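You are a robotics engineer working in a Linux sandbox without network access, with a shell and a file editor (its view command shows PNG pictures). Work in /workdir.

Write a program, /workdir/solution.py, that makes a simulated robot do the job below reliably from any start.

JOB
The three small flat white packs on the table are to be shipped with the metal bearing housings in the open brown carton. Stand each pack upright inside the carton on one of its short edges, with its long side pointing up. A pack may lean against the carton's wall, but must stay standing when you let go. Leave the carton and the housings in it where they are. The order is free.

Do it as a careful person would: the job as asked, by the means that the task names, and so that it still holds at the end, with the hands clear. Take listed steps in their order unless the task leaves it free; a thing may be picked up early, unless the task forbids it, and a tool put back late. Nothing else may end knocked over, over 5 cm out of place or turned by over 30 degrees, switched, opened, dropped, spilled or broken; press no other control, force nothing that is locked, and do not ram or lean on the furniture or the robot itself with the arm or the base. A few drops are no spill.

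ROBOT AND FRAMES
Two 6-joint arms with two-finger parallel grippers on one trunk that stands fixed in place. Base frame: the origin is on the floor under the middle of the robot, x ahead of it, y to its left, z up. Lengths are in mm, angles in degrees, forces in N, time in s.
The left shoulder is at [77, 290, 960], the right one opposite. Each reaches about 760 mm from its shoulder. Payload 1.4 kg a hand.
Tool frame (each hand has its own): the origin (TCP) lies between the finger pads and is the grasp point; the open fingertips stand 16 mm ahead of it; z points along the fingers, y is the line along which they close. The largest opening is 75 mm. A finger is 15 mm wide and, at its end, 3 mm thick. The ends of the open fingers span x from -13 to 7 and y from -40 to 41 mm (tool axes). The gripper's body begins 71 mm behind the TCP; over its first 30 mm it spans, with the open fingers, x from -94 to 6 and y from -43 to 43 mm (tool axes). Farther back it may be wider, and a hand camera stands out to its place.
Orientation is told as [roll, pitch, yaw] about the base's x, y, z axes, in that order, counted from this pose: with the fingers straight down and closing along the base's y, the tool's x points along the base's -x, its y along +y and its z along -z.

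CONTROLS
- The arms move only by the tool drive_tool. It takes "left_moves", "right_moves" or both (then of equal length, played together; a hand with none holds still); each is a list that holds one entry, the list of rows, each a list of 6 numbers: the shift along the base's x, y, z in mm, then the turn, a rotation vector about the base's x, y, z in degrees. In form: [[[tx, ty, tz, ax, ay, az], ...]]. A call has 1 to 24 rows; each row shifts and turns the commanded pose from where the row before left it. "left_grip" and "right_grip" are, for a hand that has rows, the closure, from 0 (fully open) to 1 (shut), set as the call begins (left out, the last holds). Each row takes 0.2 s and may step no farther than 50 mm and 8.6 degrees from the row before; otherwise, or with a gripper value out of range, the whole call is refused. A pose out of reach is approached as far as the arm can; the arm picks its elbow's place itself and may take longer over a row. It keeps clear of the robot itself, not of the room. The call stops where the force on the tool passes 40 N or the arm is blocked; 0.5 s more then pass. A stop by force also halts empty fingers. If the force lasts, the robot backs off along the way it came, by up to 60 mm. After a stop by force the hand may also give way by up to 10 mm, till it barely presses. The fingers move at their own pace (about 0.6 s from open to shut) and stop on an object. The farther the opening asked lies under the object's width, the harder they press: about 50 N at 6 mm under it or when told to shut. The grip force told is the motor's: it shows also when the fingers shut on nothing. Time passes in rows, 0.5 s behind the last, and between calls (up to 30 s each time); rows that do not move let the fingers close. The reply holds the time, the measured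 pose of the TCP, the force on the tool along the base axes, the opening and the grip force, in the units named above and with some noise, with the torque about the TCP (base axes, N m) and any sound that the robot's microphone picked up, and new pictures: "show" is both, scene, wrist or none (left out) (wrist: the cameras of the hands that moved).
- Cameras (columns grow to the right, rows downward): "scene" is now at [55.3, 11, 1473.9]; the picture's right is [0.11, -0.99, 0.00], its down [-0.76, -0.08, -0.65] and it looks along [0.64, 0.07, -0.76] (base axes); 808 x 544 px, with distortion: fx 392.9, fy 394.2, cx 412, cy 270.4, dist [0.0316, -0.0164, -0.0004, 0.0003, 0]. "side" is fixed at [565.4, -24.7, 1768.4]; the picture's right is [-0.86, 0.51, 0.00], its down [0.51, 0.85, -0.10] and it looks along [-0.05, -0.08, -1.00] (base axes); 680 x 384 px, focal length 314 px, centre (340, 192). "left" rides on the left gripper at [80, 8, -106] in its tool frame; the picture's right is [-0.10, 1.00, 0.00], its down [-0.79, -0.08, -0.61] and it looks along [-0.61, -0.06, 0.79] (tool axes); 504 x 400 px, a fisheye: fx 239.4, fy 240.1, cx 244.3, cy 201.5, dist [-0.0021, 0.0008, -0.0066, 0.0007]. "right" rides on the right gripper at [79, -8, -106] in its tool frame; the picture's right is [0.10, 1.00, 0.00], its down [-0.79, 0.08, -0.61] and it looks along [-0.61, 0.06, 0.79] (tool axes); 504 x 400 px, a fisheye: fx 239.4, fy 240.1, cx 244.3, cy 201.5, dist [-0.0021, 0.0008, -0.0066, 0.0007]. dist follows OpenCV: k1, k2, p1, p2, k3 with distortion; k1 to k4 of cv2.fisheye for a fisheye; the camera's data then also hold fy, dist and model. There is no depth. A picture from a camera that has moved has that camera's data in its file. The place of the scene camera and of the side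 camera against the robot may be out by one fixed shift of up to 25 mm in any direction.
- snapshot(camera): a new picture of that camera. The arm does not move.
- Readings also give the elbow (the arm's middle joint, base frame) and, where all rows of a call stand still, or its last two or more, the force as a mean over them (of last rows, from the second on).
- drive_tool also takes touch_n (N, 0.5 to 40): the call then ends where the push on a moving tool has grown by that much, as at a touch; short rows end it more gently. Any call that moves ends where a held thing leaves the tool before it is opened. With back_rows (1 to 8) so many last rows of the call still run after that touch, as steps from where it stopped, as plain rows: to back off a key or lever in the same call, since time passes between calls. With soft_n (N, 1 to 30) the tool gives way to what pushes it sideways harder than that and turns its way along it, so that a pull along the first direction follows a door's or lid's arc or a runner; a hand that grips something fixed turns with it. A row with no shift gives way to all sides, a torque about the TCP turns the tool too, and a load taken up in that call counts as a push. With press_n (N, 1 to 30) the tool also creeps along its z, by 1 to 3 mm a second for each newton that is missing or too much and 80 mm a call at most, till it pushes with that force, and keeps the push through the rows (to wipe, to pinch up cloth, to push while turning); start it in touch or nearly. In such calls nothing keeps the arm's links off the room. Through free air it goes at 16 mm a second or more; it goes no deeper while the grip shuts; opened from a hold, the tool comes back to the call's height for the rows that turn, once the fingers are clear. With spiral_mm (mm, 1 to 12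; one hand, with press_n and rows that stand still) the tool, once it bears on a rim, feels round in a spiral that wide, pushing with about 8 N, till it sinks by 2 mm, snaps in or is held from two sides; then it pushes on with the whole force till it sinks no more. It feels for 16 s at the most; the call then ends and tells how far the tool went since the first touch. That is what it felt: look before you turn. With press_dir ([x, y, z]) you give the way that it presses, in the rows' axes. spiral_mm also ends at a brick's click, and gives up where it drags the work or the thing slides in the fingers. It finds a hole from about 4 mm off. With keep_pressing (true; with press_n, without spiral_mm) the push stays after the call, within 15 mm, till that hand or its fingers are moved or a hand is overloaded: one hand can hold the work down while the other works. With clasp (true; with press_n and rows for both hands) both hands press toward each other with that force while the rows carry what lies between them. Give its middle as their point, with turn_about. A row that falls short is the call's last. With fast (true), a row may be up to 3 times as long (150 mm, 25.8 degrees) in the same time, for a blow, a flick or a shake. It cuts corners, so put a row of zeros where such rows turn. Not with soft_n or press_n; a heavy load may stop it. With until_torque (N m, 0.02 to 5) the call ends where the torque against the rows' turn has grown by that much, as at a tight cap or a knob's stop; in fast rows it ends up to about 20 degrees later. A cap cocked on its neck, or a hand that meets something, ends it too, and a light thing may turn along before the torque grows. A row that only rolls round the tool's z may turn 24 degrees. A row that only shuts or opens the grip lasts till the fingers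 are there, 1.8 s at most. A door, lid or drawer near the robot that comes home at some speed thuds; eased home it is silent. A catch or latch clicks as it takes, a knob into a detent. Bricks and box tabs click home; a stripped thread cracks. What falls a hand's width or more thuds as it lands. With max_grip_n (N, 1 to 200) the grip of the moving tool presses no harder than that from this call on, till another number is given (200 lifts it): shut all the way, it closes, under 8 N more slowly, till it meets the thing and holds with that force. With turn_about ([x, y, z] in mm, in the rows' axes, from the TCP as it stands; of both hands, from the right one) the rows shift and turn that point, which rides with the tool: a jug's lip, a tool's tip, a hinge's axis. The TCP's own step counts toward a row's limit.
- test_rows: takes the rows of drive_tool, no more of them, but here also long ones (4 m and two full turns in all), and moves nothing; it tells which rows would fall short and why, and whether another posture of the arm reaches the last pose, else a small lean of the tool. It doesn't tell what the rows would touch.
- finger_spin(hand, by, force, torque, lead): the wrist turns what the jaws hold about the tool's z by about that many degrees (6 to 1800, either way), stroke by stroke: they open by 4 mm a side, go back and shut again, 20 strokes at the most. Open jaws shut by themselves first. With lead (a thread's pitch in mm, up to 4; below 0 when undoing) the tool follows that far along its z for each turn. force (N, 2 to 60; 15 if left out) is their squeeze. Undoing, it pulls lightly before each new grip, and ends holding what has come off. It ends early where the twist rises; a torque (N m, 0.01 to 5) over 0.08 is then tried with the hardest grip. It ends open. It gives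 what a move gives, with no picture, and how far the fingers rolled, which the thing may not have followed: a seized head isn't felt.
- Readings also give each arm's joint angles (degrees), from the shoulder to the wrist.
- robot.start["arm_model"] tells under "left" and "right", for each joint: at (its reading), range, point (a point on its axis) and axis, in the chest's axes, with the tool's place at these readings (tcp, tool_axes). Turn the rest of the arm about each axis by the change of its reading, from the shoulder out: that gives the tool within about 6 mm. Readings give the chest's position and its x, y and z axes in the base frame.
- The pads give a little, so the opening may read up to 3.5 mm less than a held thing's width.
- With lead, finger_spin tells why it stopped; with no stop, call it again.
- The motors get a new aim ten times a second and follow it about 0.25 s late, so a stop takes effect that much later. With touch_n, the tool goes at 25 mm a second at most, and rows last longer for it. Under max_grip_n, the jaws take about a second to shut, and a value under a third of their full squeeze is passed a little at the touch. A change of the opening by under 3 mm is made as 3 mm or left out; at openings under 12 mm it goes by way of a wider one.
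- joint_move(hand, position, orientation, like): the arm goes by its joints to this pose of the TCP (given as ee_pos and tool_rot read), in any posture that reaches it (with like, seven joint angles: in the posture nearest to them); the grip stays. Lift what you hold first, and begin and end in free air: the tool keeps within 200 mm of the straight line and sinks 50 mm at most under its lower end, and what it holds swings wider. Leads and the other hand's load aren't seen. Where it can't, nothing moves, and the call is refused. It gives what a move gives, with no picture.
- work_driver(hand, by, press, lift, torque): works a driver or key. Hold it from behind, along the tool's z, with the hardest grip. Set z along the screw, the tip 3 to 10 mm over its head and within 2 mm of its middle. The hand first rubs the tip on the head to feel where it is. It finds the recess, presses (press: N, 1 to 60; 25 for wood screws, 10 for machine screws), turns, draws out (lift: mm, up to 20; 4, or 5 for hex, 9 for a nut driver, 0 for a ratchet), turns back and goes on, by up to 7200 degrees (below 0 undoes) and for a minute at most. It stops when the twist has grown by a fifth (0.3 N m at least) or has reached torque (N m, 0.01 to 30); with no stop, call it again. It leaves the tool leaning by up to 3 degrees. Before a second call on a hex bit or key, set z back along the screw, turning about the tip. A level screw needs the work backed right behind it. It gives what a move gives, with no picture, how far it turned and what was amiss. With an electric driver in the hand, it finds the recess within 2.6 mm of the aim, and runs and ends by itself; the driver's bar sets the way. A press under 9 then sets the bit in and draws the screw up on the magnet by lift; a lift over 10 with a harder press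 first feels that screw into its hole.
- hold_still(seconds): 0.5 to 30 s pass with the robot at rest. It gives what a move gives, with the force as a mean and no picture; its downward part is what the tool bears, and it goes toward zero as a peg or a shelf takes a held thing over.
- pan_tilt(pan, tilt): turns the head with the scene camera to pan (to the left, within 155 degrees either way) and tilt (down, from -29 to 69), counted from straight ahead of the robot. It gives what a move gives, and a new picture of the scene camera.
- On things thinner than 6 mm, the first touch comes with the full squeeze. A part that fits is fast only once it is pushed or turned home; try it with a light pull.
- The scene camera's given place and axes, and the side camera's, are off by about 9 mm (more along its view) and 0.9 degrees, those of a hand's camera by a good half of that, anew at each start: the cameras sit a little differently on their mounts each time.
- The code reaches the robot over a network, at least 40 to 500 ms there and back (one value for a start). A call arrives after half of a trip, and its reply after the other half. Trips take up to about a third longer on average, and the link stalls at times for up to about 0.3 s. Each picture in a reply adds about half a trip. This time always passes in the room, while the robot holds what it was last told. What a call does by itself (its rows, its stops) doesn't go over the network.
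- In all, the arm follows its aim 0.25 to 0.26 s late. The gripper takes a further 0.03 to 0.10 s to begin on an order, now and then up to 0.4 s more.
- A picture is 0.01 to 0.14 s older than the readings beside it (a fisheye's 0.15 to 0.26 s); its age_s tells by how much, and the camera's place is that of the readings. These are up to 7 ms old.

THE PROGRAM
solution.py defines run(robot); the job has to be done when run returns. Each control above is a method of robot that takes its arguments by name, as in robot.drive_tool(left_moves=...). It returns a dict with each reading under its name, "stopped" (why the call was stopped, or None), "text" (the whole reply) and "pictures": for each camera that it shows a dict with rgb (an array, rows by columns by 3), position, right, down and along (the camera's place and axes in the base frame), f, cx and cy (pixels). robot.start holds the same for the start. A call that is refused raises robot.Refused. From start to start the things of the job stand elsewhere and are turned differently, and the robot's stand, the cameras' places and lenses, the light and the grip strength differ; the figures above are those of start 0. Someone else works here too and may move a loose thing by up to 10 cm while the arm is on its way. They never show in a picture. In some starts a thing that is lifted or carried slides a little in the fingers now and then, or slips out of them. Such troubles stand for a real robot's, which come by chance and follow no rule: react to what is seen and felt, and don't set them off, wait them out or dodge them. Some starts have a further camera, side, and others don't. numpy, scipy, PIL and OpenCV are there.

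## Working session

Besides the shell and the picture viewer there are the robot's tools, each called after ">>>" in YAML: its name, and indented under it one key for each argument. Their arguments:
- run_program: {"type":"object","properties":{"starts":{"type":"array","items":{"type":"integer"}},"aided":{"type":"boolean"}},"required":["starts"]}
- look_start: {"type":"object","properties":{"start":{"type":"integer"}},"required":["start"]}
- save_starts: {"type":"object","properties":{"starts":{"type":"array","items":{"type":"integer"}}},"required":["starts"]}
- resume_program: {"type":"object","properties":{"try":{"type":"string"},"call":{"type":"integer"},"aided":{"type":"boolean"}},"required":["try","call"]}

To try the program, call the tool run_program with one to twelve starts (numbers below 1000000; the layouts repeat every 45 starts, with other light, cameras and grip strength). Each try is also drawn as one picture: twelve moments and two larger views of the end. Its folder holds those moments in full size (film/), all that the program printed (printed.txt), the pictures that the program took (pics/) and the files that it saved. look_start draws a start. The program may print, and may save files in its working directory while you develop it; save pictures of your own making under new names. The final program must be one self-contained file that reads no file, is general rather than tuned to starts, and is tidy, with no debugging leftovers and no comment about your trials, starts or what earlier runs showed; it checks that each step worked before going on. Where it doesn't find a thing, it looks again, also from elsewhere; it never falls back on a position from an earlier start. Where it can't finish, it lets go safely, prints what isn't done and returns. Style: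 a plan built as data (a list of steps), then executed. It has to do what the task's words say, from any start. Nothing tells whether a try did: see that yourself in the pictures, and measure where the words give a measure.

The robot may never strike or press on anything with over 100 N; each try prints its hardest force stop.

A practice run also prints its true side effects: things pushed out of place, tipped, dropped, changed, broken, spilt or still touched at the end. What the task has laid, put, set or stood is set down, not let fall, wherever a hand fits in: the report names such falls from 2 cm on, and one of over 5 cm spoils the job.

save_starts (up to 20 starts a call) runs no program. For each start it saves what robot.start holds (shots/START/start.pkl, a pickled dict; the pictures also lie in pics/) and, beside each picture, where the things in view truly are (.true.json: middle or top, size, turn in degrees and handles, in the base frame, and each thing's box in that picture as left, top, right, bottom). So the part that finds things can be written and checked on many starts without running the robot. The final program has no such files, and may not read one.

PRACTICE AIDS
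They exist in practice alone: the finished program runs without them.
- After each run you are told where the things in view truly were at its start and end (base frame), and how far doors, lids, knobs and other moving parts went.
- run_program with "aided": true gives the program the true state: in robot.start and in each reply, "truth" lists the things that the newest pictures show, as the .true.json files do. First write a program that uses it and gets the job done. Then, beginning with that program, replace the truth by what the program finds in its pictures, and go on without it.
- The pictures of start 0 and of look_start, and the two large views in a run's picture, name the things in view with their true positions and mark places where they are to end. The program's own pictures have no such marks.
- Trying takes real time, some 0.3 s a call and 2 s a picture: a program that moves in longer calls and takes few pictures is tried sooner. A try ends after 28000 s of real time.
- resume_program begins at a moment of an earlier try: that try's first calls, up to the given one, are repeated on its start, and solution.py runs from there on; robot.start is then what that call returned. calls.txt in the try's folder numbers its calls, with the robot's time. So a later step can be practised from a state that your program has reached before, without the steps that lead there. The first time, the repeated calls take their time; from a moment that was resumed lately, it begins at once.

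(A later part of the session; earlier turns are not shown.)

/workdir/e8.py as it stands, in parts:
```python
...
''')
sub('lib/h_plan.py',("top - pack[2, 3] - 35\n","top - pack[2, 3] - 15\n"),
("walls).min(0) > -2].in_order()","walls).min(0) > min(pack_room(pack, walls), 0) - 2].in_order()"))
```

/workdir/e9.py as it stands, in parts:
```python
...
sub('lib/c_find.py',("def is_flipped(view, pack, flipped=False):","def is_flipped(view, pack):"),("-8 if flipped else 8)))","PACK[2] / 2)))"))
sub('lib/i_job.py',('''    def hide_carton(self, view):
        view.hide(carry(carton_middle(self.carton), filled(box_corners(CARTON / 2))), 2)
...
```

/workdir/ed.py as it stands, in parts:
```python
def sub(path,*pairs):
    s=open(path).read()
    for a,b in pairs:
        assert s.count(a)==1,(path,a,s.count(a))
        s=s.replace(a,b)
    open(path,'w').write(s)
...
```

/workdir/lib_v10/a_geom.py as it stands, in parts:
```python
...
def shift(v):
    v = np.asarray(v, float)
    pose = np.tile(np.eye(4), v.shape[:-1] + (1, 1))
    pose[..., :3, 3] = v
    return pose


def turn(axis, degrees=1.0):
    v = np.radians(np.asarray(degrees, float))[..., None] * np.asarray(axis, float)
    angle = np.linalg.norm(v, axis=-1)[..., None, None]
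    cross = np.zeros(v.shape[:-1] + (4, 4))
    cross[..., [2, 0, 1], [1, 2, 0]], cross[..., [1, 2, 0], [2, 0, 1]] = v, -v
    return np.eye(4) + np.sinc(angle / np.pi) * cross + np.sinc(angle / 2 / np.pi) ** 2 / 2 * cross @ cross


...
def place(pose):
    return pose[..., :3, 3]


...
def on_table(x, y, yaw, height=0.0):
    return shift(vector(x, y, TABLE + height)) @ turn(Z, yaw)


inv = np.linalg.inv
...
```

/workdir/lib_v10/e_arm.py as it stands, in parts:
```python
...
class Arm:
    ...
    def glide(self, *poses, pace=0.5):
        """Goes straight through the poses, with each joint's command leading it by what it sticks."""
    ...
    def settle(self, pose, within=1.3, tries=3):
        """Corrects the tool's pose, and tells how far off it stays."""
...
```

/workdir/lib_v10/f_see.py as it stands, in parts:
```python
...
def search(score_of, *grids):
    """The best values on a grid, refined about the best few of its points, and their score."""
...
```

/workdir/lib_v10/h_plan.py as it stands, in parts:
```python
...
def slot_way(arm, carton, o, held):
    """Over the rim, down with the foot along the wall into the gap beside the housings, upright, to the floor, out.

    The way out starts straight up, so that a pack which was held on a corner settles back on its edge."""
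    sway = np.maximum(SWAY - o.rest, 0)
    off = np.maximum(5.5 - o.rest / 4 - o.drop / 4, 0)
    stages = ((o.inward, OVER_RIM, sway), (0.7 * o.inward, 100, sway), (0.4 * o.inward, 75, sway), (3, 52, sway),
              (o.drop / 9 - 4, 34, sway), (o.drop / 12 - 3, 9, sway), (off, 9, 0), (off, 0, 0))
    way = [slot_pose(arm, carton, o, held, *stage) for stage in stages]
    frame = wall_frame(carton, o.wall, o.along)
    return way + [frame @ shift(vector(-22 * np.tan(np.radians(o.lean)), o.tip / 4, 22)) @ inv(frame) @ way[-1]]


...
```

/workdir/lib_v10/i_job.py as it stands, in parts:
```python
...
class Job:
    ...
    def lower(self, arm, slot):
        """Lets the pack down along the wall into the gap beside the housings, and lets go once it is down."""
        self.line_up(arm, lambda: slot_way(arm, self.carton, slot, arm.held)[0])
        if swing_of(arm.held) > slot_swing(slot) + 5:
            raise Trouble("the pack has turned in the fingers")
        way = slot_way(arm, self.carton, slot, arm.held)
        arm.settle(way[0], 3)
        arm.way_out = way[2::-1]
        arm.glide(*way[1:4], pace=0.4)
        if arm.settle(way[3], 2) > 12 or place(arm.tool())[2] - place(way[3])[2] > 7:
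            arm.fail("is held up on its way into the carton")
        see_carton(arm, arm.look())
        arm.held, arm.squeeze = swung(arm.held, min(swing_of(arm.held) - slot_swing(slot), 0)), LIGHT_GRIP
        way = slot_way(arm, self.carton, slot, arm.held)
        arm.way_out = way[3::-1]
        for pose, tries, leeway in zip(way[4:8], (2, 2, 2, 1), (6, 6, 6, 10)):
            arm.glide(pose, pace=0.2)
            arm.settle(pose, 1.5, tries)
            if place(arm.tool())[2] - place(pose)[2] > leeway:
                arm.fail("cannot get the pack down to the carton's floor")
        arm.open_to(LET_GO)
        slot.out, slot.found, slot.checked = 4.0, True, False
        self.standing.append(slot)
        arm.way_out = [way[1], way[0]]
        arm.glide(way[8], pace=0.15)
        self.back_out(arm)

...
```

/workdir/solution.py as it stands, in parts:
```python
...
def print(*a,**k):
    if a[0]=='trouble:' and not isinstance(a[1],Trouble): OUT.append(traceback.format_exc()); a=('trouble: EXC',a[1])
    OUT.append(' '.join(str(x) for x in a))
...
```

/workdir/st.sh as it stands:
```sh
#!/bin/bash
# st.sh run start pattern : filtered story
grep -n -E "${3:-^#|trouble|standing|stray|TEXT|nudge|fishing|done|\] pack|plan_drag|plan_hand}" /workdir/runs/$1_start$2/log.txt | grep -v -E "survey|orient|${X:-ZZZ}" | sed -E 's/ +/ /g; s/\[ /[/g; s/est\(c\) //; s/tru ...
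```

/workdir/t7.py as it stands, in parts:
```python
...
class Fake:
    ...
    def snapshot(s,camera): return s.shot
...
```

>>> run_program:
  starts: [225,234,235,236,237,239,241,242,243,244,245,246]
  aided: true

```text
start 225: the program ran to its end; ended at 455 s after 243 calls; force stops 0; side effects: none; picture: runs/053_start225/film.png
truly, at the start (base frame, mm): blister pack middle [652.0, -214.0, 758.0], turned 4.0 degrees; housing carton top [642.0, -32.0, 753.0], turned -19.0 degrees; blister pack middle [695.0, 150.0, 758.0], turned -123.0 degrees; blister pack middle [659.0, 248.0, 758.0], turned -69.0 degrees; roll of hazard tape middle [541.0, 325.0, 774.0], turned -90.0 degrees; bearing in the bearing housing middle [591.0, 15.0, 776.0], slid to 0.0 (shut 0.0, open 7.0); bearing in the bearing housing middle [569.0, -33.0, 776.0], slid to 0.0 (shut 0.0, open 7.0); bearing housing middle [591.0, 15.0, 763.0], turned -19.0 degrees; bearing housing middle [569.0, -33.0, 763.0], turned -21.0 degrees
truly, at the end (base frame, mm): blister pack middle [559.0, 30.0, 788.0], turned 28.0 degrees; housing carton top [643.0, -31.0, 753.0], turned -20.0 degrees; blister pack middle [644.0, -97.0, 788.0], turned -152.0 degrees; blister pack middle [593.0, -76.0, 788.0], turned -152.0 degrees; roll of hazard tape middle [541.0, 325.0, 774.0], turned -90.0 degrees
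truly, parts that move: bearing in the bearing housing slides from 0 (shut) to 7 (open) mm: 0 at the start, 0 to 0 on the way, 0 at the end
trouble: the right hand does not see the pack where it was
done ['[-100.   29.   38.] 90', '[ 24. -62.  38.] 90', '[-32. -59.  38.] 90']

start 234: the program ran to its end; ended at 384 s after 227 calls; force stops 0; side effects: none; picture: runs/053_start234/film.png
truly, at the start (base frame, mm): blister pack middle [434.0, -185.0, 758.0], turned -161.0 degrees; housing carton top [500.0, 22.0, 753.0], turned 101.0 degrees; blister pack middle [646.0, 175.0, 758.0], turned -66.0 degrees; blister pack middle [492.0, 270.0, 758.0], turned -177.0 degrees; bearing in the bearing housing middle [457.0, 78.0, 776.0], slid to 0.0 (shut 0.0, open 7.0); bearing housing middle [457.0, 78.0, 763.0], turned 100.0 degrees; roll of hazard tape middle [484.0, 375.0, 774.0], turned -90.0 degrees; bearing in the bearing housing middle [515.0, 89.0, 776.0], slid to 0.0 (shut 0.0, open 7.0); bearing housing middle [515.0, 89.0, 763.0], turned 103.0 degrees; open carton middle [500.0, 22.0, 806.0], turned 101.0 degrees; bearing in the bearing housing middle [474.0, 13.0, 776.0], slid to 0.0 (shut 0.0, open 7.0); bearing housing middle [474.0, 13.0, 763.0], turned 102.0 degrees; bearing in the bearing housing middle [526.0, 30.0, 776.0], slid to 0.0 (shut 0.0, open 7.0); bearing housing middle [526.0, 30.0, 763.0], turned 101.0 degrees; bearing in the bearing housing middle [486.0, -46.0, 776.0], slid to 0.0 (shut 0.0, open 7.0); bearing housing middle [486.0, -46.0, 763.0], turned 101.0 degrees
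truly, at the end (base frame, mm): blister pack middle [459.0, -41.0, 788.0], turned -176.0 degrees; housing carton top [500.0, 22.0, 753.0], turned 101.0 degrees; blister pack middle [444.0, 26.0, 788.0], turned 22.0 degrees; blister pack middle [497.0, 119.0, 788.0], turned -176.0 degrees; roll of hazard tape middle [484.0, 375.0, 774.0], turned -90.0 degrees
truly, parts that move: bearing in the bearing housing slides from 0 (shut) to 7 (open) mm: 0 at the start, 0 to 0 on the way, 0 at the end
trouble: the pack slipped out of the fingers
trouble: the pack slipped out of the fingers
done ['[ 54. -52.  38.] 90', '[-15. -54.  38.] 90', '[-96.  16.  38.] 90']

start 235: the program ran to its end; ended at 447 s after 276 calls; force stops 0; side effects: none; picture: runs/053_start235/film.png
truly, at the start (base frame, mm): blister pack middle [515.0, -207.0, 758.0], turned -128.0 degrees; housing carton top [578.0, -23.0, 753.0], turned 32.0 degrees; blister pack middle [599.0, 211.0, 758.0], turned 168.0 degrees; blister pack middle [494.0, 226.0, 758.0], turned -19.0 degrees; roll of hazard tape middle [431.0, 375.0, 774.0], turned -90.0 degrees; bearing in the bearing housing middle [510.0, -33.0, 776.0], slid to 0.0 (shut 0.0, open 7.0); bearing housing middle [510.0, -33.0, 763.0], turned 32.0 degrees; bearing in the bearing housing middle [561.0, -2.0, 776.0], slid to 0.0 (shut 0.0, open 7.0); bearing housing middle [561.0, -2.0, 763.0], turned 32.0 degrees; open carton middle [578.0, -23.0, 806.0], turned 32.0 degrees; bearing in the bearing housing middle [616.0, 37.0, 776.0], slid to 0.0 (shut 0.0, open 7.0); bearing housing middle [616.0, 37.0, 763.0], turned 31.0 degrees; bearing in the bearing housing middle [533.0, -80.0, 776.0], slid to 0.0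 (shut 0.0, open 7.0); bearing housing middle [533.0, -80.0, 763.0], turned 30.0 degrees; bearing in the bearing housing middle [595.0, -45.0, 776.0], slid to 0.0 (shut 0.0, open 7.0); bearing housing middle [595.0, -45.0, 763.0], turned 32.0 degrees
truly, at the end (base frame, mm): blister pack middle [580.0, -86.0, 788.0], turned 176.0 degrees; housing carton top [578.0, -23.0, 753.0], turned 32.0 degrees; blister pack middle [518.0, 9.0, 788.0], turned 176.0 degrees; blister pack middle [489.0, -55.0, 788.0], turned -4.0 degrees; roll of hazard tape middle [431.0, 375.0, 774.0], turned -90.0 degrees
truly, parts that move: bearing in the bearing housing slides from 0 (shut) to 7 (open) mm: 0 at the start, 0 to 0 on the way, 0 at the end; servo press left start button slides from 0 (shut) to 5 (open) mm: -0 at the start, -0 to -0 on the way, -0 at the end
trouble: the right hand cannot get the pack down to the carton's floor
trouble: the pack does not hang in the fingers as it should
done ['[-32. -54.  38.] 90', '[-34.  59.  38.] 90', '[-92.  20.  38.] 90']

start 236: the program ran to its end; ended at 1290 s after 630 calls; force stops 0; side effects: none; picture: runs/053_start236/film.png
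truly, at the start (base frame, mm): blister pack middle [636.0, -196.0, 758.0], turned 88.0 degrees; housing carton top [568.0, -21.0, 753.0], turned 20.0 degrees; blister pack middle [760.0, 200.0, 758.0], turned -90.0 degrees; blister pack middle [578.0, 175.0, 758.0], turned 30.0 degrees; bearing in the bearing housing middle [499.0, -17.0, 776.0], slid to 0.0 (shut 0.0, open 7.0); bearing housing middle [499.0, -17.0, 763.0], turned 20.0 degrees; bearing in the bearing housing middle [555.0, 3.0, 776.0], slid to 0.0 (shut 0.0, open 7.0); bearing in the bearing housing middle [512.0, -68.0, 776.0], slid to 0.0 (shut 0.0, open 7.0); bearing housing middle [555.0, 3.0, 763.0], turned 20.0 degrees; open carton middle [568.0, -21.0, 806.0], turned 20.0 degrees; bearing housing middle [512.0, -68.0, 763.0], turned 18.0 degrees; bearing in the bearing housing middle [580.0, -46.0, 776.0], slid to 0.0 (shut 0.0, open 7.0); bearing in the bearing housing middle [618.0, 29.0, 776.0], slid to 0.0 (shut 0.0, open 7.0); bearing housing middle [580.0, -46.0, 763.0], turned 20.0 degrees; bearing housing middle [618.0, 29.0, 763.0], turned 19.0 degrees; roll of hazard tape middle [565.0, 375.0, 774.0], turned -90.0 degrees
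truly, at the end (base frame, mm): blister pack middle [549.0, -86.0, 788.0], turned 81.0 degrees; housing carton top [568.0, -21.0, 753.0], turned 20.0 degrees; blister pack middle [475.0, -32.0, 788.0], turned -99.0 degrees; blister pack middle [525.0, 19.0, 788.0], turned 81.0 degrees; roll of hazard tape middle [565.0, 375.0, 774.0], turned -90.0 degrees
truly, parts that move: bearing in the bearing housing slides from 0 (shut) to 7 (open) mm: 0 at the start, 0 to 0 on the way, 0 at the end
trouble: no pack is seen standing where it was put
trouble: the pack slipped out of the fingers
trouble: the pack slipped out of the fingers
done ['[-40. -55.  38.] 90', '[-91.  21.  38.] 90', '[-27.  52.  38.] 90']

start 237: the program ran to its end; ended at 391 s after 197 calls; force stops 0; side effects: none; picture: runs/053_start237/film.png
truly, at the start (base frame, mm): blister pack middle [626.0, -180.0, 758.0], turned -102.0 degrees; housing carton top [485.0, 36.0, 753.0], turned 28.0 degrees; blister pack middle [652.0, 314.0, 758.0], turned -132.0 degrees; blister pack middle [467.0, 210.0, 758.0], turned -155.0 degrees; roll of hazard tape middle [450.0, 375.0, 774.0], turned -90.0 degrees; bearing in the bearing housing middle [416.0, 30.0, 776.0], slid to 0.0 (shut 0.0, open 7.0); bearing in the bearing housing middle [469.0, 58.0, 776.0], slid to 0.0 (shut 0.0, open 7.0); bearing housing middle [416.0, 30.0, 763.0], turned 28.0 degrees; bearing housing middle [469.0, 58.0, 763.0], turned 29.0 degrees; open carton middle [485.0, 36.0, 806.0], turned 28.0 degrees; bearing in the bearing housing middle [526.0, 93.0, 776.0], slid to 0.0 (shut 0.0, open 7.0); bearing housing middle [526.0, 93.0, 763.0], turned 27.0 degrees; bearing in the bearing housing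 middle [437.0, -19.0, 776.0], slid to 0.0 (shut 0.0, open 7.0); bearing in the bearing housing middle [500.0, 13.0, 776.0], slid to 0.0 (shut 0.0, open 7.0); bearing housing middle [437.0, -19.0, 763.0], turned 26.0 degrees; bearing housing middle [500.0, 13.0, 763.0], turned 28.0 degrees
truly, at the end (base frame, mm): blister pack middle [471.0, -33.0, 788.0], turned 151.0 degrees; housing carton top [485.0, 36.0, 753.0], turned 28.0 degrees; blister pack middle [480.0, 97.0, 788.0], turned 151.0 degrees; blister pack middle [409.0, 57.0, 788.0], turned 151.0 degrees; roll of hazard tape middle [450.0, 375.0, 774.0], turned -90.0 degrees
truly, parts that move: bearing in the bearing housing slides from 0 (shut) to 7 (open) mm: 0 at the start, 0 to 0 on the way, 0 at the end; servo press left start button slides from 0 (shut) to 5 (open) mm: -0 at the start, -0 to -0 on the way, -0 at the end
trouble: the left hand does not see the pack where it was
trouble: a pack stands too near the place that was meant for the next one
done ['[-45. -54.  38.] 90', '[-57.  54.  38.] 90', '[24. 56. 38.] 90']

start 239: the program ran to its end; ended at 351 s after 204 calls; force stops 0; side effects: none; picture: runs/053_start239/film.png
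truly, at the start (base frame, mm): blister pack middle [619.0, -251.0, 758.0], turned -18.0 degrees; housing carton top [500.0, -53.0, 753.0], turned -45.0 degrees; blister pack middle [636.0, 150.0, 758.0], turned -90.0 degrees; blister pack middle [458.0, 138.0, 758.0], turned -108.0 degrees; roll of hazard tape middle [441.0, 325.0, 774.0], turned -90.0 degrees; bearing in the bearing housing middle [474.0, 11.0, 776.0], slid to 0.0 (shut 0.0, open 7.0); bearing in the bearing housing middle [433.0, -23.0, 776.0], slid to 0.0 (shut 0.0, open 7.0); bearing housing middle [474.0, 11.0, 763.0], turned -44.0 degrees; bearing housing middle [433.0, -23.0, 763.0], turned -47.0 degrees; open carton middle [500.0, -53.0, 806.0], turned -45.0 degrees; bearing in the bearing housing middle [517.0, -31.0, 776.0], slid to 0.0 (shut 0.0, open 7.0); bearing housing middle [517.0, -31.0, 763.0], turned -44.0 degrees; bearing in the bearing housing middle [483.0, -74.0, 776.0], slid to 0.0 (shut 0.0, open 7.0); bearing housing middle [483.0, -74.0, 763.0], turned -44.0 degrees; bearing in the bearing housing middle [567.0, -76.0, 776.0], slid to 0.0 (shut 0.0, open 7.0); bearing housing middle [567.0, -76.0, 763.0], turned -46.0 degrees
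truly, at the end (base frame, mm): blister pack middle [488.0, -118.0, 788.0], turned -7.0 degrees; housing carton top [500.0, -53.0, 753.0], turned -44.0 degrees; blister pack middle [510.0, 14.0, 788.0], turned -7.0 degrees; blister pack middle [423.0, -53.0, 788.0], turned -7.0 degrees; roll of hazard tape middle [441.0, 325.0, 774.0], turned -90.0 degrees
truly, parts that move: bearing in the bearing housing slides from 0 (shut) to 7 (open) mm: 0 at the start, 0 to 0 on the way, 0 at the end; servo press left start button slides from 0 (shut) to 5 (open) mm: -0 at the start, -0 to -0 on the way, -0 at the end
done ['[ 37. -55.  38.] 90', '[-55. -53.  38.] 90', '[-39.  55.  38.] 90']

start 241: the program ran to its end; ended at 498 s after 248 calls; force stops 0; side effects: none; picture: runs/053_start241/film.png
truly, at the start (base frame, mm): blister pack middle [701.0, -260.0, 758.0], turned 162.0 degrees; housing carton top [638.0, -90.0, 753.0], turned -167.0 degrees; blister pack middle [754.0, 150.0, 758.0], turned -90.0 degrees; blister pack middle [664.0, 243.0, 758.0], turned -83.0 degrees; roll of hazard tape middle [559.0, 325.0, 774.0], turned -90.0 degrees; bearing in the bearing housing middle [570.0, -78.0, 776.0], slid to 0.0 (shut 0.0, open 7.0); bearing housing middle [570.0, -78.0, 763.0], turned -165.0 degrees; bearing in the bearing housing middle [629.0, -64.0, 776.0], slid to 0.0 (shut 0.0, open 7.0); bearing housing middle [629.0, -64.0, 763.0], turned -166.0 degrees; open carton middle [638.0, -90.0, 806.0], turned -167.0 degrees; bearing in the bearing housing middle [583.0, -135.0, 776.0], slid to 0.0 (shut 0.0, open 7.0); bearing housing middle [583.0, -135.0, 763.0], turned -168.0 degrees; bearing in the bearing housing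 middle [699.0, -50.0, 776.0], slid to 0.0 (shut 0.0, open 7.0); bearing in the bearing housing middle [648.0, -116.0, 776.0], slid to 0.0 (shut 0.0, open 7.0); bearing housing middle [699.0, -50.0, 763.0], turned -169.0 degrees
truly, at the end (base frame, mm): blister pack middle [545.0, -134.0, 788.0], turned -119.0 degrees; housing carton top [638.0, -90.0, 753.0], turned -166.0 degrees; blister pack middle [650.0, -144.0, 788.0], turned -119.0 degrees; blister pack middle [609.0, -39.0, 788.0], turned -119.0 degrees; roll of hazard tape middle [559.0, 325.0, 774.0], turned -90.0 degrees
truly, parts that move: bearing in the bearing housing slides from 0 (shut) to 7 (open) mm: 0 at the start, 0 to 0 on the way, 0 at the end
trouble: the right hand does not see the pack where it was
done ['[-101.  -20.   38.] 90', '[-16.  57.  38.] 90', '[ -1. -55.  38.] 90']

start 242: the program ran to its end; ended at 384 s after 182 calls; force stops 0; side effects: none; picture: runs/053_start242/film.png
truly, at the start (base frame, mm): blister pack middle [437.0, -239.0, 758.0], turned 174.0 degrees; housing carton top [358.0, -24.0, 753.0], turned 17.0 degrees; blister pack middle [479.0, 175.0, 758.0], turned -16.0 degrees; blister pack middle [375.0, 136.0, 758.0], turned 23.0 degrees; bearing in the bearing housing middle [347.0, 1.0, 776.0], slid to 0.0 (shut 0.0, open 7.0); open carton middle [358.0, -24.0, 806.0], turned 17.0 degrees; bearing in the bearing housing middle [289.0, -16.0, 776.0], slid to 0.0 (shut 0.0, open 7.0); bearing in the bearing housing middle [410.0, 24.0, 776.0], slid to 0.0 (shut 0.0, open 7.0); bearing housing middle [347.0, 1.0, 763.0], turned 17.0 degrees; bearing housing middle [289.0, -16.0, 763.0], turned 17.0 degrees; bearing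 housing middle [410.0, 24.0, 763.0], turned 16.0 degrees; bearing in the bearing housing middle [369.0, -49.0, 776.0], slid to 0.0 (shut 0.0, open 7.0); bearing in the bearing housing middle [299.0, -68.0, 776.0], slid to 0.0 (shut 0.0, open 7.0); bearing in the bearing housing middle [427.0, -33.0, 776.0], slid to 0.0 (shut 0.0, open 7.0); bearing housing middle [369.0, -49.0, 763.0], turned 17.0 degrees; roll of hazard tape middle [273.0, 325.0, 774.0], turned -90.0 degrees
truly, at the end (base frame, mm): blister pack middle [431.0, -61.0, 788.0], turned 127.0 degrees; housing carton top [358.0, -24.0, 753.0], turned 17.0 degrees; blister pack middle [290.0, 14.0, 788.0], turned -53.0 degrees; blister pack middle [327.0, -93.0, 788.0], turned -53.0 degrees; roll of hazard tape middle [273.0, 325.0, 774.0], turned -90.0 degrees; bearing in the bearing housing middle [299.0, -68.0, 776.0], slid to 0.0 (shut 0.0, open 7.0); bearing housing middle [299.0, -68.0, 763.0], turned 15.0 degrees
truly, parts that move: bearing in the bearing housing slides from 0 (shut) to 7 (open) mm: 0 at the start, 0 to 0 on the way, 0 at the end
done ['[ 59. -57.  38.] 90', '[-54.  56.  38.] 90', '[-50. -57.  38.] 90']

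start 243: the program ran to its end; ended at 491 s after 271 calls; force stops 0; side effects: none; picture: runs/053_start243/film.png
truly, at the start (base frame, mm): blister pack middle [577.0, -204.0, 758.0], turned -119.0 degrees; housing carton top [532.0, -9.0, 753.0], turned -150.0 degrees; blister pack middle [594.0, 228.0, 758.0], turned -131.0 degrees; blister pack middle [440.0, 169.0, 758.0], turned 68.0 degrees; bearing in the bearing housing middle [463.0, -17.0, 776.0], slid to 0.0 (shut 0.0, open 7.0); bearing in the bearing housing middle [516.0, 13.0, 776.0], slid to 0.0 (shut 0.0, open 7.0); bearing housing middle [463.0, -17.0, 763.0], turned -148.0 degrees; bearing housing middle [516.0, 13.0, 763.0], turned -150.0 degrees; roll of hazard tape middle [482.0, 375.0, 774.0], turned -90.0 degrees; open carton middle [532.0, -9.0, 806.0], turned -150.0 degrees; bearing in the bearing housing middle [579.0, 47.0, 776.0], slid to 0.0 (shut 0.0, open 7.0); bearing housing middle [579.0, 47.0, 763.0], turned -152.0 degrees; bearing in the bearing housing middle [492.0, -68.0, 776.0], slid to 0.0 (shut 0.0, open 7.0); bearing in the bearing housing middle [549.0, -31.0, 776.0], slid to 0.0 (shut 0.0, open 7.0); bearing housing middle [492.0, -68.0, 763.0], turned -151.0 degrees; bearing housing middle [549.0, -31.0, 763.0], turned -149.0 degrees
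truly, at the end (base frame, mm): blister pack middle [451.0, 15.0, 788.0], turned 155.0 degrees; housing carton top [532.0, -9.0, 753.0], turned -150.0 degrees; blister pack middle [513.0, 43.0, 788.0], turned 155.0 degrees; blister pack middle [548.0, -66.0, 788.0], turned -25.0 degrees; roll of hazard tape middle [482.0, 375.0, 774.0], turned -90.0 degrees
truly, parts that move: bearing in the bearing housing slides from 0 (shut) to 7 (open) mm: 0 at the start, 0 to 0 on the way, 0 at the end; servo press left start button slides from 0 (shut) to 5 (open) mm: -0 at the start, -0 to -0 on the way, -0 at the end
trouble: the right hand does not see the pack where it was
trouble: a pack stands too near the place that was meant for the next one
trouble: the pack slipped out of the fingers
trouble: the pack slipped out of the fingers
done ['[-58.  61.  38.] 90', '[10. 55. 38.] 90', '[-15. -57.  38.] 90']

start 244: the program ran to its end; ended at 374 s after 217 calls; force stops 0; side effects: none; picture: runs/053_start244/film.png
truly, at the start (base frame, mm): blister pack middle [403.0, -226.0, 758.0], turned 164.0 degrees; housing carton top [449.0, -35.0, 753.0], turned -46.0 degrees; blister pack middle [547.0, 264.0, 758.0], turned -142.0 degrees; blister pack middle [430.0, 146.0, 758.0], turned -174.0 degrees; bearing in the bearing housing middle [383.0, -3.0, 776.0], slid to 0.0 (shut 0.0, open 7.0); bearing in the bearing housing middle [432.0, -56.0, 776.0], slid to 0.0 (shut 0.0, open 7.0); open carton middle [449.0, -35.0, 806.0], turned -46.0 degrees; bearing housing middle [383.0, -3.0, 763.0], turned -48.0 degrees; bearing in the bearing housing middle [424.0, 29.0, 776.0], slid to 0.0 (shut 0.0, open 7.0); bearing housing middle [432.0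, -56.0, 763.0], turned -46.0 degrees; bearing housing middle [424.0, 29.0, 763.0], turned -46.0 degrees; bearing in the bearing housing middle [473.0, -100.0, 776.0], slid to 0.0 (shut 0.0, open 7.0); bearing housing middle [473.0, -100.0, 763.0], turned -44.0 degrees; bearing in the bearing housing middle [466.0, -13.0, 776.0], slid to 0.0 (shut 0.0, open 7.0); roll of hazard tape middle [350.0, 325.0, 774.0], turned -90.0 degrees; bearing housing middle [466.0, -13.0, 763.0], turned -45.0 degrees
truly, at the end (base frame, mm): blister pack middle [446.0, -115.0, 788.0], turned 180.0 degrees; housing carton top [450.0, -35.0, 753.0], turned -46.0 degrees; blister pack middle [371.0, -35.0, 788.0], turned 180.0 degrees; blister pack middle [455.0, 42.0, 788.0], turned 180.0 degrees; roll of hazard tape middle [350.0, 325.0, 774.0], turned -90.0 degrees
truly, parts that move: bearing in the bearing housing slides from 0 (shut) to 7 (open) mm: 0 at the start, 0 to 0 on the way, 0 at the end
done ['[ 55. -58.  38.] 90', '[-55. -57.  38.] 90', '[-52.  57.  38.] 90']

start 245: the program ran to its end; ended at 409 s after 238 calls; force stops 0; side effects: none; picture: runs/053_start245/film.png
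truly, at the start (base frame, mm): blister pack middle [438.0, -253.0, 758.0], turned 177.0 degrees; housing carton top [576.0, -65.0, 753.0], turned 123.0 degrees; blister pack middle [632.0, 207.0, 758.0], turned 76.0 degrees; blister pack middle [497.0, 187.0, 758.0], turned -104.0 degrees; roll of hazard tape middle [411.0, 325.0, 774.0], turned -90.0 degrees; bearing in the bearing housing middle [515.0, -29.0, 776.0], slid to 0.0 (shut 0.0, open 7.0); bearing housing middle [515.0, -29.0, 763.0], turned 122.0 degrees; bearing in the bearing housing middle [565.0, 3.0, 776.0], slid to 0.0 (shut 0.0, open 7.0); bearing housing middle [565.0, 3.0, 763.0], turned 125.0 degrees; open carton middle [576.0, -65.0, 806.0], turned 123.0 degrees; bearing in the bearing housing middle [555.0, -83.0, 776.0], slid to 0.0 (shut 0.0, open 7.0); bearing housing middle [555.0, -83.0, 763.0], turned 124.0 degrees; bearing in the bearing housing middle [597.0, -48.0, 776.0], slid to 0.0 (shut 0.0, open 7.0); bearing housing middle [597.0, -48.0, 763.0], turned 123.0 degrees; bearing in the bearing housing middle [588.0, -133.0, 776.0], slid to 0.0 (shut 0.0, open 7.0); bearing housing middle [588.0, -133.0, 763.0], turned 123.0 degrees
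truly, at the end (base frame, mm): blister pack middle [557.0, -147.0, 788.0], turned -125.0 degrees; housing carton top [576.0, -65.0, 753.0], turned 123.0 degrees; blister pack middle [630.0, -44.0, 788.0], turned 55.0 degrees; blister pack middle [524.0, -92.0, 788.0], turned 55.0 degrees; roll of hazard tape middle [411.0, 325.0, 774.0], turned -90.0 degrees
truly, parts that move: bearing in the bearing housing slides from 0 (shut) to 7 (open) mm: 0 at the start, 0 to 0 on the way, 0 at the end
trouble: a pack stands too near the place that was meant for the next one
trouble: the pack has been moved
done ['[ 58. -61.  38.] 90', '[12. 57. 38.] 90', '[ -6. -58.  38.] 90']

start 246: the program ran to its end; ended at 637 s after 314 calls; force stops 0; side effects: none; picture: runs/053_start246/film.png
truly, at the start (base frame, mm): blister pack middle [500.0, -40.0, 758.0], turned -165.0 degrees; housing carton top [583.0, 106.0, 753.0], turned -166.0 degrees; blister pack middle [642.0, 343.0, 758.0], turned -85.0 degrees; blister pack middle [449.0, 303.0, 758.0], turned -67.0 degrees; roll of hazard tape middle [434.0, 425.0, 774.0], turned -90.0 degrees; bearing in the bearing housing middle [515.0, 118.0, 776.0], slid to 0.0 (shut 0.0, open 7.0); bearing housing middle [515.0, 118.0, 763.0], turned -165.0 degrees; bearing in the bearing housing middle [574.0, 132.0, 776.0], slid to 0.0 (shut 0.0, open 7.0); bearing in the bearing housing middle [529.0, 61.0, 776.0], slid to 0.0 (shut 0.0, open 7.0); open carton middle [583.0, 106.0, 806.0], turned -166.0 degrees; bearing housing middle [574.0, 132.0, 763.0], turned -166.0 degrees; bearing housing middle [529.0, 61.0, 763.0], turned -167.0 degrees; bearing in the bearing housing middle [593.0, 80.0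, 776.0], slid to 0.0 (shut 0.0, open 7.0); bearing housing middle [593.0, 80.0, 763.0], turned -166.0 degrees; bearing in the bearing housing middle [644.0, 147.0, 776.0], slid to 0.0 (shut 0.0, open 7.0); bearing housing middle [644.0, 147.0, 763.0], turned -168.0 degrees
truly, at the end (base frame, mm): blister pack middle [532.0, 152.0, 788.0], turned 123.0 degrees; housing carton top [583.0, 106.0, 753.0], turned -166.0 degrees; blister pack middle [611.0, 170.0, 788.0], turned 123.0 degrees; blister pack middle [492.0, 76.0, 788.0], turned -57.0 degrees; roll of hazard tape middle [434.0, 425.0, 774.0], turned -90.0 degrees
truly, parts that move: bearing in the bearing housing slides from 0 (shut) to 7 (open) mm: 0 at the start, 0 to 0 on the way, 0 at the end
trouble: the left hand does not get down to the pack
trouble: the pack slipped out of the fingers
trouble: the pack slipped out of the fingers
trouble: a pack stands too near the place that was meant for the next one
trouble: the left hand has no way to grip the pack
done ['[43. 55. 38.] 90', '[-96.  -7.  38.] 90', '[-38.  57.  38.] 90']
```

```bash
cd /workdir; grep -B16 -A3 "no pack is seen" runs/053_start236/log.txt | grep -E "^#|standing|stray|lower|trouble" | sed -E 's/ +/ /g; s/est\(c\)//; s/ arch.*//' | cut -c1-140; X="grip|turn|stand the|check|\] pack|standing" ./st.sh 053 236 "^#|trouble|stray|TEXT|fishing|nudge" 1 40 | cut -c1-110; echo; grep -B9 "cannot get the pack" runs/053_start235/log.txt | sed -E 's/ +/ /g; s/est\(c\)//; s/ arch.*//' | cut -c1-150; echo; grep -B5 "does not get down" runs/053_start246/log.txt | sed -E 's/ +/ /g; s/est\(c\)//' | cut -c1-140
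```

```text
 lower #53 n0 off [-2.2 1.9 0.2] F [-10.5 7.3 -4.4] w 49.8 q 47
 lower #54 n0 off [1.9 0.3 0. ] F [-1.1 -0.2 1. ] w 49.8 q 45
 lower #58 n2 off [-0.4 -1.8 -2.2] F [ 5.9 -5.6 -0.6] w 49.8 q 46
 lower #61 n2 off [ 1.2 -0.4 -2.1] F [ 5.1 -4.2 -0.1] w 49.8 q 39
 lower #64 n2 off [0.5 1.4 4.8] F [-3.3 1.7 -2. ] w 49.8 q 45
 lower #66 n1 off [ 0.2 -0.2 4.4] F [-9.1 4.7 2.4] w 49.8 q 44
#69 t117.2 check that the pack stands cost=7.5 wall=3.0 along=24.0 tip=18.0 lean=12.0 rest=7.0 drop=0.0
 standing 0.67/1.00 0.0  [24. 57. 38.] true-est [-37.9 1.3 -10. ] tilt 90
 standing 0.42/0.82 0.0  [24. 57. 38.] true-est [-37.9 1.3 -10. ] tilt 90
 standing 0.67/0.70 0.0  [24. 57. 38.] true-est [-37.9 1.3 -10. ] tilt 90
 stray 8.7 n3 tilt 89 up 83  [-11.5 59. 31.1] true-est [-2.4 -0.7 -3.1] tilt 90
 stray 11.1 n3 tilt 87 up 89  [-14. 59.7 28.1] true-est [ 0.1 -1.5 -0.1] tilt 90
trouble: no pack is seen standing where it was put
47: stray 8.7 n3 tilt 89 up 83 [-11.5 59. 31.1] e [-2.4 -0.7 -3.1] tilt 90
48: stray 11.1 n3 tilt 87 up 89 [-14. 59.7 28.1] e [0.1 -1.5 -0.1] tilt 90
54: stray 8.8 n4 tilt 89 up 90 [-13.4 59.4 27.3] e [-0.5 -1.1 0.7] tilt 90
58: stray 10.7 n4 tilt 88 up 89 [-14.2 59.7 28.2] e [0.3 -1.5 -0.2] tilt 90
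61: fishing left None
62: fishing right None
63: nudge left [8.6 -26.7 0. ] cost=14.1 yaw=285 tilt=4 lean=30 ahead=6 aside=0
64: nudge right [8.6 -26.7 0. ] cost=4 yaw=300 tilt=0 lean=20 ahead=-2 aside=0
65:#97 t171 draw fallen pack into open right
66: nudge #102 n2 off [1.6 -0.2 0.8] F [2.5 2.4 -1. ] w 0 q 58
71: stray 9.6 n4 tilt 88 up 90 [-8.4 60. 28.6] e [0.3 -0.6 -0.6] tilt 90
75: stray 9.7 n4 tilt 89 up 88 [-8.8 59.1 28.2] e [0.6 0.3 -0.2] tilt 90
76: fishing left None
77: fishing right None
78: nudge left [26.4 9.3 0. ] cost=5.4 yaw=285 tilt=8 lean=30 ahead=-6 aside=-15
79: nudge right [26.4 9.3 0. ] cost=1.7 yaw=285 tilt=-4 lean=20 ahead=-6 aside=0
80:#123 t244.1 draw fallen pack into open right
81: nudge #129 n3 off [2.5 2.2 3.2] F [3.5 2.5 0.3] w 0 q 65
86: stray 6.6 n4 tilt 89 up 90 [19.8 60.8 28. ] e [0.2 -0. -0. ] tilt 90
90: stray 8.5 n4 tilt 89 up 89 [20. 60.2 27.8] e [-0. 0.6 0.2] tilt 90
91: fishing left None
92: fishing right None
93: nudge left [9.6 -26.3 0. ] None
94: nudge right [9.6 -26.3 0. ] cost=6.9 yaw=285 tilt=-4 lean=30 ahead=2 aside=0
95:#149 t315 draw fallen pack into open right
96: nudge #153 n0 off [-0.7 0.4 1.8] F [-2. -2.5 1.4] w 0 q 70
101: stray 5.9 n4 tilt 67 up 87 [25.1 48.7 31.3] e [1.6 1.2 -2.3] tilt 116
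105: stray 9.5 n4 tilt 64 up 88 [26.6 51. 29.6] e [0. -1.1 -0.6] tilt 116
106:#173 t383.1 draw pack nearer right 0
136:#241 t496.6 draw pack nearer left 1
144: TEXT 273 stopped in row 3 (left hand): held thing left tool; commanded pose is now measured one [526.0, 1
145:trouble: pack slipped out of fingers
159: stray 1.7 n2 tilt 86 up 4 [-93.1 72.8 35.7] e [119.7 -22.9 -6.7] tilt 116
164: stray 5.9 n4 tilt 64 up 83 [26.9 50.8 32.6] e [-0.2 -0.9 -3.6] tilt 116
168: stray 7.5 n4 tilt 66 up 86 [26.6 50.7 30.5] e [0.1 -0.8 -1.5] tilt 116
169: fishing left None
170: fishing right None
171: nudge left [-26.8 -8. 0. ] cost=3.1 yaw=285 tilt=12 lean=30 ahead=-6 aside=0
172: nudge right [-26.8 -8. 0. ] cost=2.2 yaw=300 tilt=0 lean=30 ahead=-6 aside=0
173:#300 t596.1 draw fallen pack into open right

 DRIFT #177 settle [-17.6 -10.4 -15.5] q3 81.3
 [31] carton 0.74 [576.4 -31.9 31.1] swing -23.8 pinch [-31.4 0. 5.4]  [-148.7 0.4 149.8] true-est [ 1.9 0.5 -0.8] tilt 85 (was -23; 1.33)
#179 t288.3 stand the pack in the carton right cost=5.2 wall=0.0 along=24.0 tip=6.0 lean=12.0 rest=7.0 drop=0.0
 [32] carton 0.77 [576.8 -31.6 31.2] swing -20.8 pinch [-32. 0. 8.]  [-87.5 18.7 165.9] true-est [ 3.4 -0.3 1.1] tilt 89 (was -24; 1.42)
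 lower #183 n0 off [-0.2 -2.3 -0.3] F [-4.8 -2.6 -4. ] w 49.4 q 38
 lower #184 n0 off [-0.4 0.5 1.6] F [ 1.4 -0.5 0.9] w 49.4 q 48
 [33] carton 0.74 [576.3 -32.2 31.1] swing -20.8 pinch [-32. 0. 8.]  [-92. 20. 94.] true-est [ 4.6 0.5 -5. ] tilt 90
 lower #187 n1 off [1.1 0.9 0.1] F [ 3.9 0.9 -3. ] w 49.4 q 52
 lower #190 n2 off [ 2.7 0.3 13.8] F [ 1.6 -0.3 8.9] w 49.4 q 49
trouble: the right hand cannot get the pack down to the carton's floor

 [9] pack 1 [477.7 -41.1 14.4]  [-131.8 -113.5 8. ] true-est [0.9 1.8 0. ] tilt 0
 tips False [ 3.1 -1.6 -5.5 -0.5 -0.1 0. ]
 [10] pack 1 [478.5 -39.2 14.5]  [-130.6 -112.1 8. ] true-est [-0.3 0.4 0. ] tilt 0
 [11] pack 1 [479.2 -38.8 14.4]  [-129.7 -112.2 8. ] true-est [-1.2 0.5 0. ] tilt 0
 grip #61 n3 off [ 3.3 -3.4 4.1] F [ 3.3 -5.7 -0.9] w 65.9 q 80
trouble: the left hand does not get down to the pack
```

```bash
cd /workdir && sed -n '64,76p' runs/053_start236/calls.txt | cut -c1-330; grep -B22 "no pack is seen" runs/053_start236/log.txt | grep -E "swing" | sed -E 's/ +/ /g' | cut -c1-170
```

```text
64 108.6 s drive_tool
65 109.9 s drive_tool
66 110.9 s drive_tool
67 113.3 s drive_tool
68 115.3 s drive_tool
69 117.2 s drive_tool
70 118.6 s drive_tool
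71 118.7 s snapshot
72 123.5 s drive_tool
73 123.6 s snapshot
74 125.5 s drive_tool
75 125.6 s snapshot
76 128.0 s drive_tool
 [12] carton 0.83 [564.4 -14.5 20. ] swing -17.5 pinch [-28.6 0. 6.4] est(c) [-50.2 100.8 163.3] true-est [1.9 6.2 3.7] tilt 82 (was -23; 1.58)
 [13] carton 0.88 [564.7 -15.7 20. ] swing -18.4 pinch [-29. 0. 6.] est(c) [-13.2 47.6 168.4] true-est [0.1 4. 1.6] tilt 89 (was -18; 1.68)
 [14] carton 0.83 [564.6 -15.5 20. ] swing -18.4 pinch [-29. 0. 6.] est(c) [ 5.4 53.2 93.9] true-est [-0.3 4.5 2.1] tilt 93
```

```bash
cd /workdir && cp solution.py v/sol_keep.py && cat lib/a_geom.py > solution.py && cat >> solution.py <<'E'
def run(robot):
    np.set_printoptions(precision=1,suppress=True)
    r=robot.hold_still(seconds=0.5); h='left' if r['left_gripper_width']<60 else 'right'
    C=on_table(568,-21,20); W=C@turn(Z,270)
    def show(tag,r):
        s=robot.snapshot(camera=h)
        ps=[t for t in s['truth'] if t['name']=='blister pack' and np.linalg.norm(place(inv(C)@shift(t['centre']))[:2])<90]
        print(tag,place(inv(C)@shift(r[h+'_ee_pos'])),r[h+'_gripper_width'],r[h+'_contact_force'],[(place(inv(C)@shift(t['centre'])),t['tilt'],t['yaw'],t.get('size')) for t in ps])
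    show('start',r)
    r=robot.drive_tool(**{h+'_moves':[[[0]*6]*4],h+'_grip':1-59/75,'max_grip_n':200}); show('open',r)
    v=W[:3,:3]@[-4.7,4.5,22]
    for i in range(3):
        r=robot.drive_tool(**{h+'_moves':[[[*(v/3),0,0,0],[0]*6]]}); show('up',r)
    r=robot.drive_tool(**{h+'_moves':[[[0,0,15,0,0,0],[0]*6]]}); show('up',r)
E
```

```text
(no output)
```

>>> resume_program:
  try: "053_start236"
  call: 66
  aided: true

```text
start 236: the program ran to its end; ended at 118 s after 12 calls; force stops 0; side effects: blister is still touched; picture: runs/054_start236/film.png
truly, at the start (base frame, mm): blister pack middle [636.0, -196.0, 758.0], turned 88.0 degrees; housing carton top [568.0, -21.0, 753.0], turned 20.0 degrees; blister pack middle [760.0, 200.0, 758.0], turned -90.0 degrees; blister pack middle [578.0, 175.0, 758.0], turned 30.0 degrees; bearing in the bearing housing middle [499.0, -17.0, 776.0], slid to 0.0 (shut 0.0, open 7.0); bearing housing middle [499.0, -17.0, 763.0], turned 20.0 degrees; bearing in the bearing housing middle [555.0, 3.0, 776.0], slid to 0.0 (shut 0.0, open 7.0); bearing in the bearing housing middle [512.0, -68.0, 776.0], slid to 0.0 (shut 0.0, open 7.0); bearing housing middle [555.0, 3.0, 763.0], turned 20.0 degrees; open carton middle [568.0, -21.0, 806.0], turned 20.0 degrees; bearing housing middle [512.0, -68.0, 763.0], turned 18.0 degrees; bearing in the bearing housing middle [580.0, -46.0, 776.0], slid to 0.0 (shut 0.0, open 7.0); bearing in the bearing housing middle [618.0, 29.0, 776.0], slid to 0.0 (shut 0.0, open 7.0); bearing housing middle [580.0, -46.0, 763.0], turned 20.0 degrees; bearing housing middle [618.0, 29.0, 763.0], turned 19.0 degrees; roll of hazard tape middle [565.0, 375.0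, 774.0], turned -90.0 degrees
truly, at the end (base frame, mm): blister pack middle [636.0, -196.0, 758.0], turned 88.0 degrees; housing carton top [568.0, -21.0, 753.0], turned 20.0 degrees; blister pack middle [760.0, 200.0, 758.0], turned -90.0 degrees; blister pack middle [562.0, 38.0, 802.0], turned 0.0 degrees; bearing in the bearing housing middle [556.0, 2.0, 776.0], slid to 0.0 (shut 0.0, open 7.0); open carton middle [568.0, -21.0, 806.0], turned 20.0 degrees; bearing housing middle [556.0, 2.0, 763.0], turned 19.0 degrees; bearing in the bearing housing middle [618.0, 29.0, 776.0], slid to 0.0 (shut 0.0, open 7.0); bearing in the bearing housing middle [499.0, -17.0, 776.0], slid to 0.0 (shut 0.0, open 7.0); bearing housing middle [618.0, 29.0, 763.0], turned 18.0 degrees; bearing in the bearing housing middle [580.0, -46.0, 776.0], slid to 0.0 (shut 0.0, open 7.0); bearing housing middle [499.0, -17.0, 763.0], turned 20.0 degrees; bearing housing middle [580.0, -46.0, 763.0], turned 20.0 degrees; bearing in the bearing housing middle [637.0, -26.0, 776.0], slid to 0.0 (shut 0.0, open 7.0); bearing in the bearing housing middle [512.0, -68.0, 776.0], slid to 0.0 (shut 0.0, open 7.0); bearing housing middle [637.0, -26.0, 763.0], turned 21.0 degrees
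truly, parts that move: bearing in the bearing housing slides from 0 (shut) to 7 (open) mm: 0 at the start, 0 to 0 on the way, 0 at the end
start [ 0.7 46.1 85.8] 49.8 [-7.2, 4.7, 2.0] [(array([12.2, 54.1, 51. ]), 89, 16.0, [70.0, 50.0, 16.0])]
open [ 0.2 46.  85.6] 58.8 [3.1, -2.1, 0.1] [(array([10.7, 55.7, 48. ]), 88, 14.0, [70.0, 50.0, 16.0])]
up [ 1.6 47.7 85. ] 58.8 [1.8, -1.3, 1.6] [(array([11. , 56.6, 49. ]), 86, 10.0, [70.0, 50.0, 16.0])]
up [ 3.7 50.2 87.3] 58.8 [-6.0, 3.5, -0.3] [(array([12.3, 57.2, 50. ]), 85, 5.0, [70.0, 50.0, 16.0])]
up [ 5.2 51.7 93.7] 58.8 [-5.4, 1.4, -1.0] [(array([13.6, 57.8, 51. ]), 85, 2.0, [70.0, 50.0, 16.0])]
up [  4.2  53.4 106.9] 58.8 [-5.1, 2.8, -0.8] [(array([14.5, 57.5, 52. ]), 85, 0.0, [70.0, 50.0, 16.0])]
```

```bash
cd /workdir && cp v/sol_keep.py solution.py && python - <<'E'
import cv2,glob,numpy as np
fs=sorted(glob.glob('runs/054_start236/pics/*.png')); fs=[fs[i] for i in (-6,-5,-3,-1)]
ims=[cv2.resize((255*(cv2.imread(f)[110:350,130:380]/255.)**0.7).astype(np.uint8),None,fx=1.5,fy=1.5,interpolation=cv2.INTER_CUBIC) for f in fs]
cv2.imwrite('v/a.png',np.hstack(ims))
E
```

```text
(no output)
```

View /workdir/v/a.png

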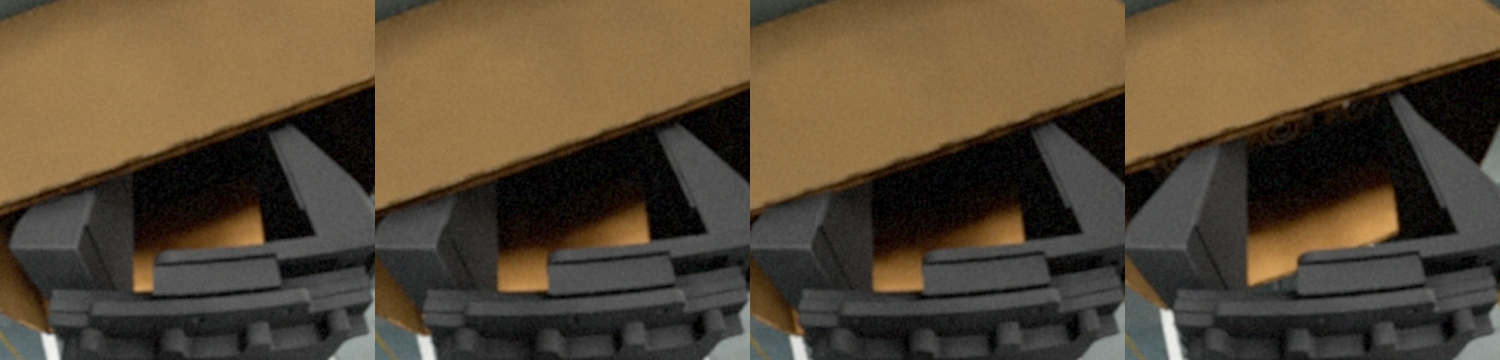

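```bash
cd /workdir && cat > t100.py <<'E'
import glob,re,sys,numpy as np
R=[]
for f in sorted(sum((glob.glob(f'runs/{r}*/log.txt') for r in sys.argv[1:]),[])):
    L=open(f).read().split('\n')
    for i,l in enumerate(L):
        if 'stand the pack in the carton' in l:
            d=dict(re.findall(r'(\w+)=([-\d.]+)',l)); off=[];te=None;F=[]
            for m in L[i+1:i+30]:
                if m.startswith(('trouble','#')): break
                a=re.search(r'lower #.* off \[(.*?)\] F \[(.*?)\]',m)
                if a: off.append([float(x) for x in a[1].split()])
                a=re.search(r'swing.*true-est \[(.*?)\]',m)
                if a: te=[float(x) for x in a[1].split()]
            if len(off)==6 and te and float(d['drop'])==0: R.append((off[-1][2],te[2],off[-1][2]+te[2],abs(float(d['tip']))))
R=np.array(R); print(len(R)); print(np.percentile(R,(0,10,25,50,75,90,100),axis=0).round(1).T)
E
python t100.py 052 053
```

```text
67
[[ -1.7  -0.7   0.1   1.    2.    4.    6.7]
 [-10.5  -3.2  -1.8  -0.7   0.9   2.1   6.4]
 [ -3.8  -1.   -0.3   0.5   1.3   2.3   6.9]
 [  0.    0.    0.    6.    9.   18.   30. ]]
```

```bash
cd /workdir && python - <<'E'
from ed import *
sub('lib/h_plan.py',("o.tip / 4, 22))","o.tip / 4, 32))"))
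sub('lib/i_job.py',("""        for pose, tries, leeway in zip(way[4:8], (2, 2, 2, 1), (6, 6, 6, 10)):
            arm.glide(pose, pace=0.2)
            arm.settle(pose, 1.5, tries)
""","""        for pose, leeway in zip(way[4:7] + [shift(-Z) @ way[7]], (6, 6, 6, 11)):
            arm.glide(pose, pace=0.2)
            arm.settle(pose, 1.5, 2)
"""))
E
export OMP_NUM_THREADS=1; (python t15.py 6 13 > v/p1.txt 2>&1 &) ; python t15.py 7 31 0 > v/p2.txt 2>&1; sleep 5; cat v/p1.txt v/p2.txt; ./mk.sh
```

```text
6 19s  Gr44 P9 .L43r16d35 | Gl44 ..P9 .L37r7d35t24 | Gl44 ..P9 .L31r16d26 | 2s
13 19s  Gl44 .P7 .L16r7d9t24 | Dl60 Gl44 ..P7 .L29r16d16t-24 | Gl32 ..P14 .L21r16d16 | 3s
7 22s  Gl44 .P3 .L14r11d16 | Dl40 Gl44 ..P4 .L6t-24 | Dr120 .Gl44 ..P4 .L6t24 | 4s
31 15s  Gr44 ..P5 .L8t24 | Dl140 .Gr44 ..P5 .L19r11d16 | Dl300 .Gr44 .P6 .L11d9t-24 | 4s
0 17s  Gr44 ..P7 .L17r11d9t24 | Dl180 .Gr44 ..P7 .L26r16t-30 | Dl260 ..Gr44 P7 .L25r11d26 | 4s
2392 solution.py
```

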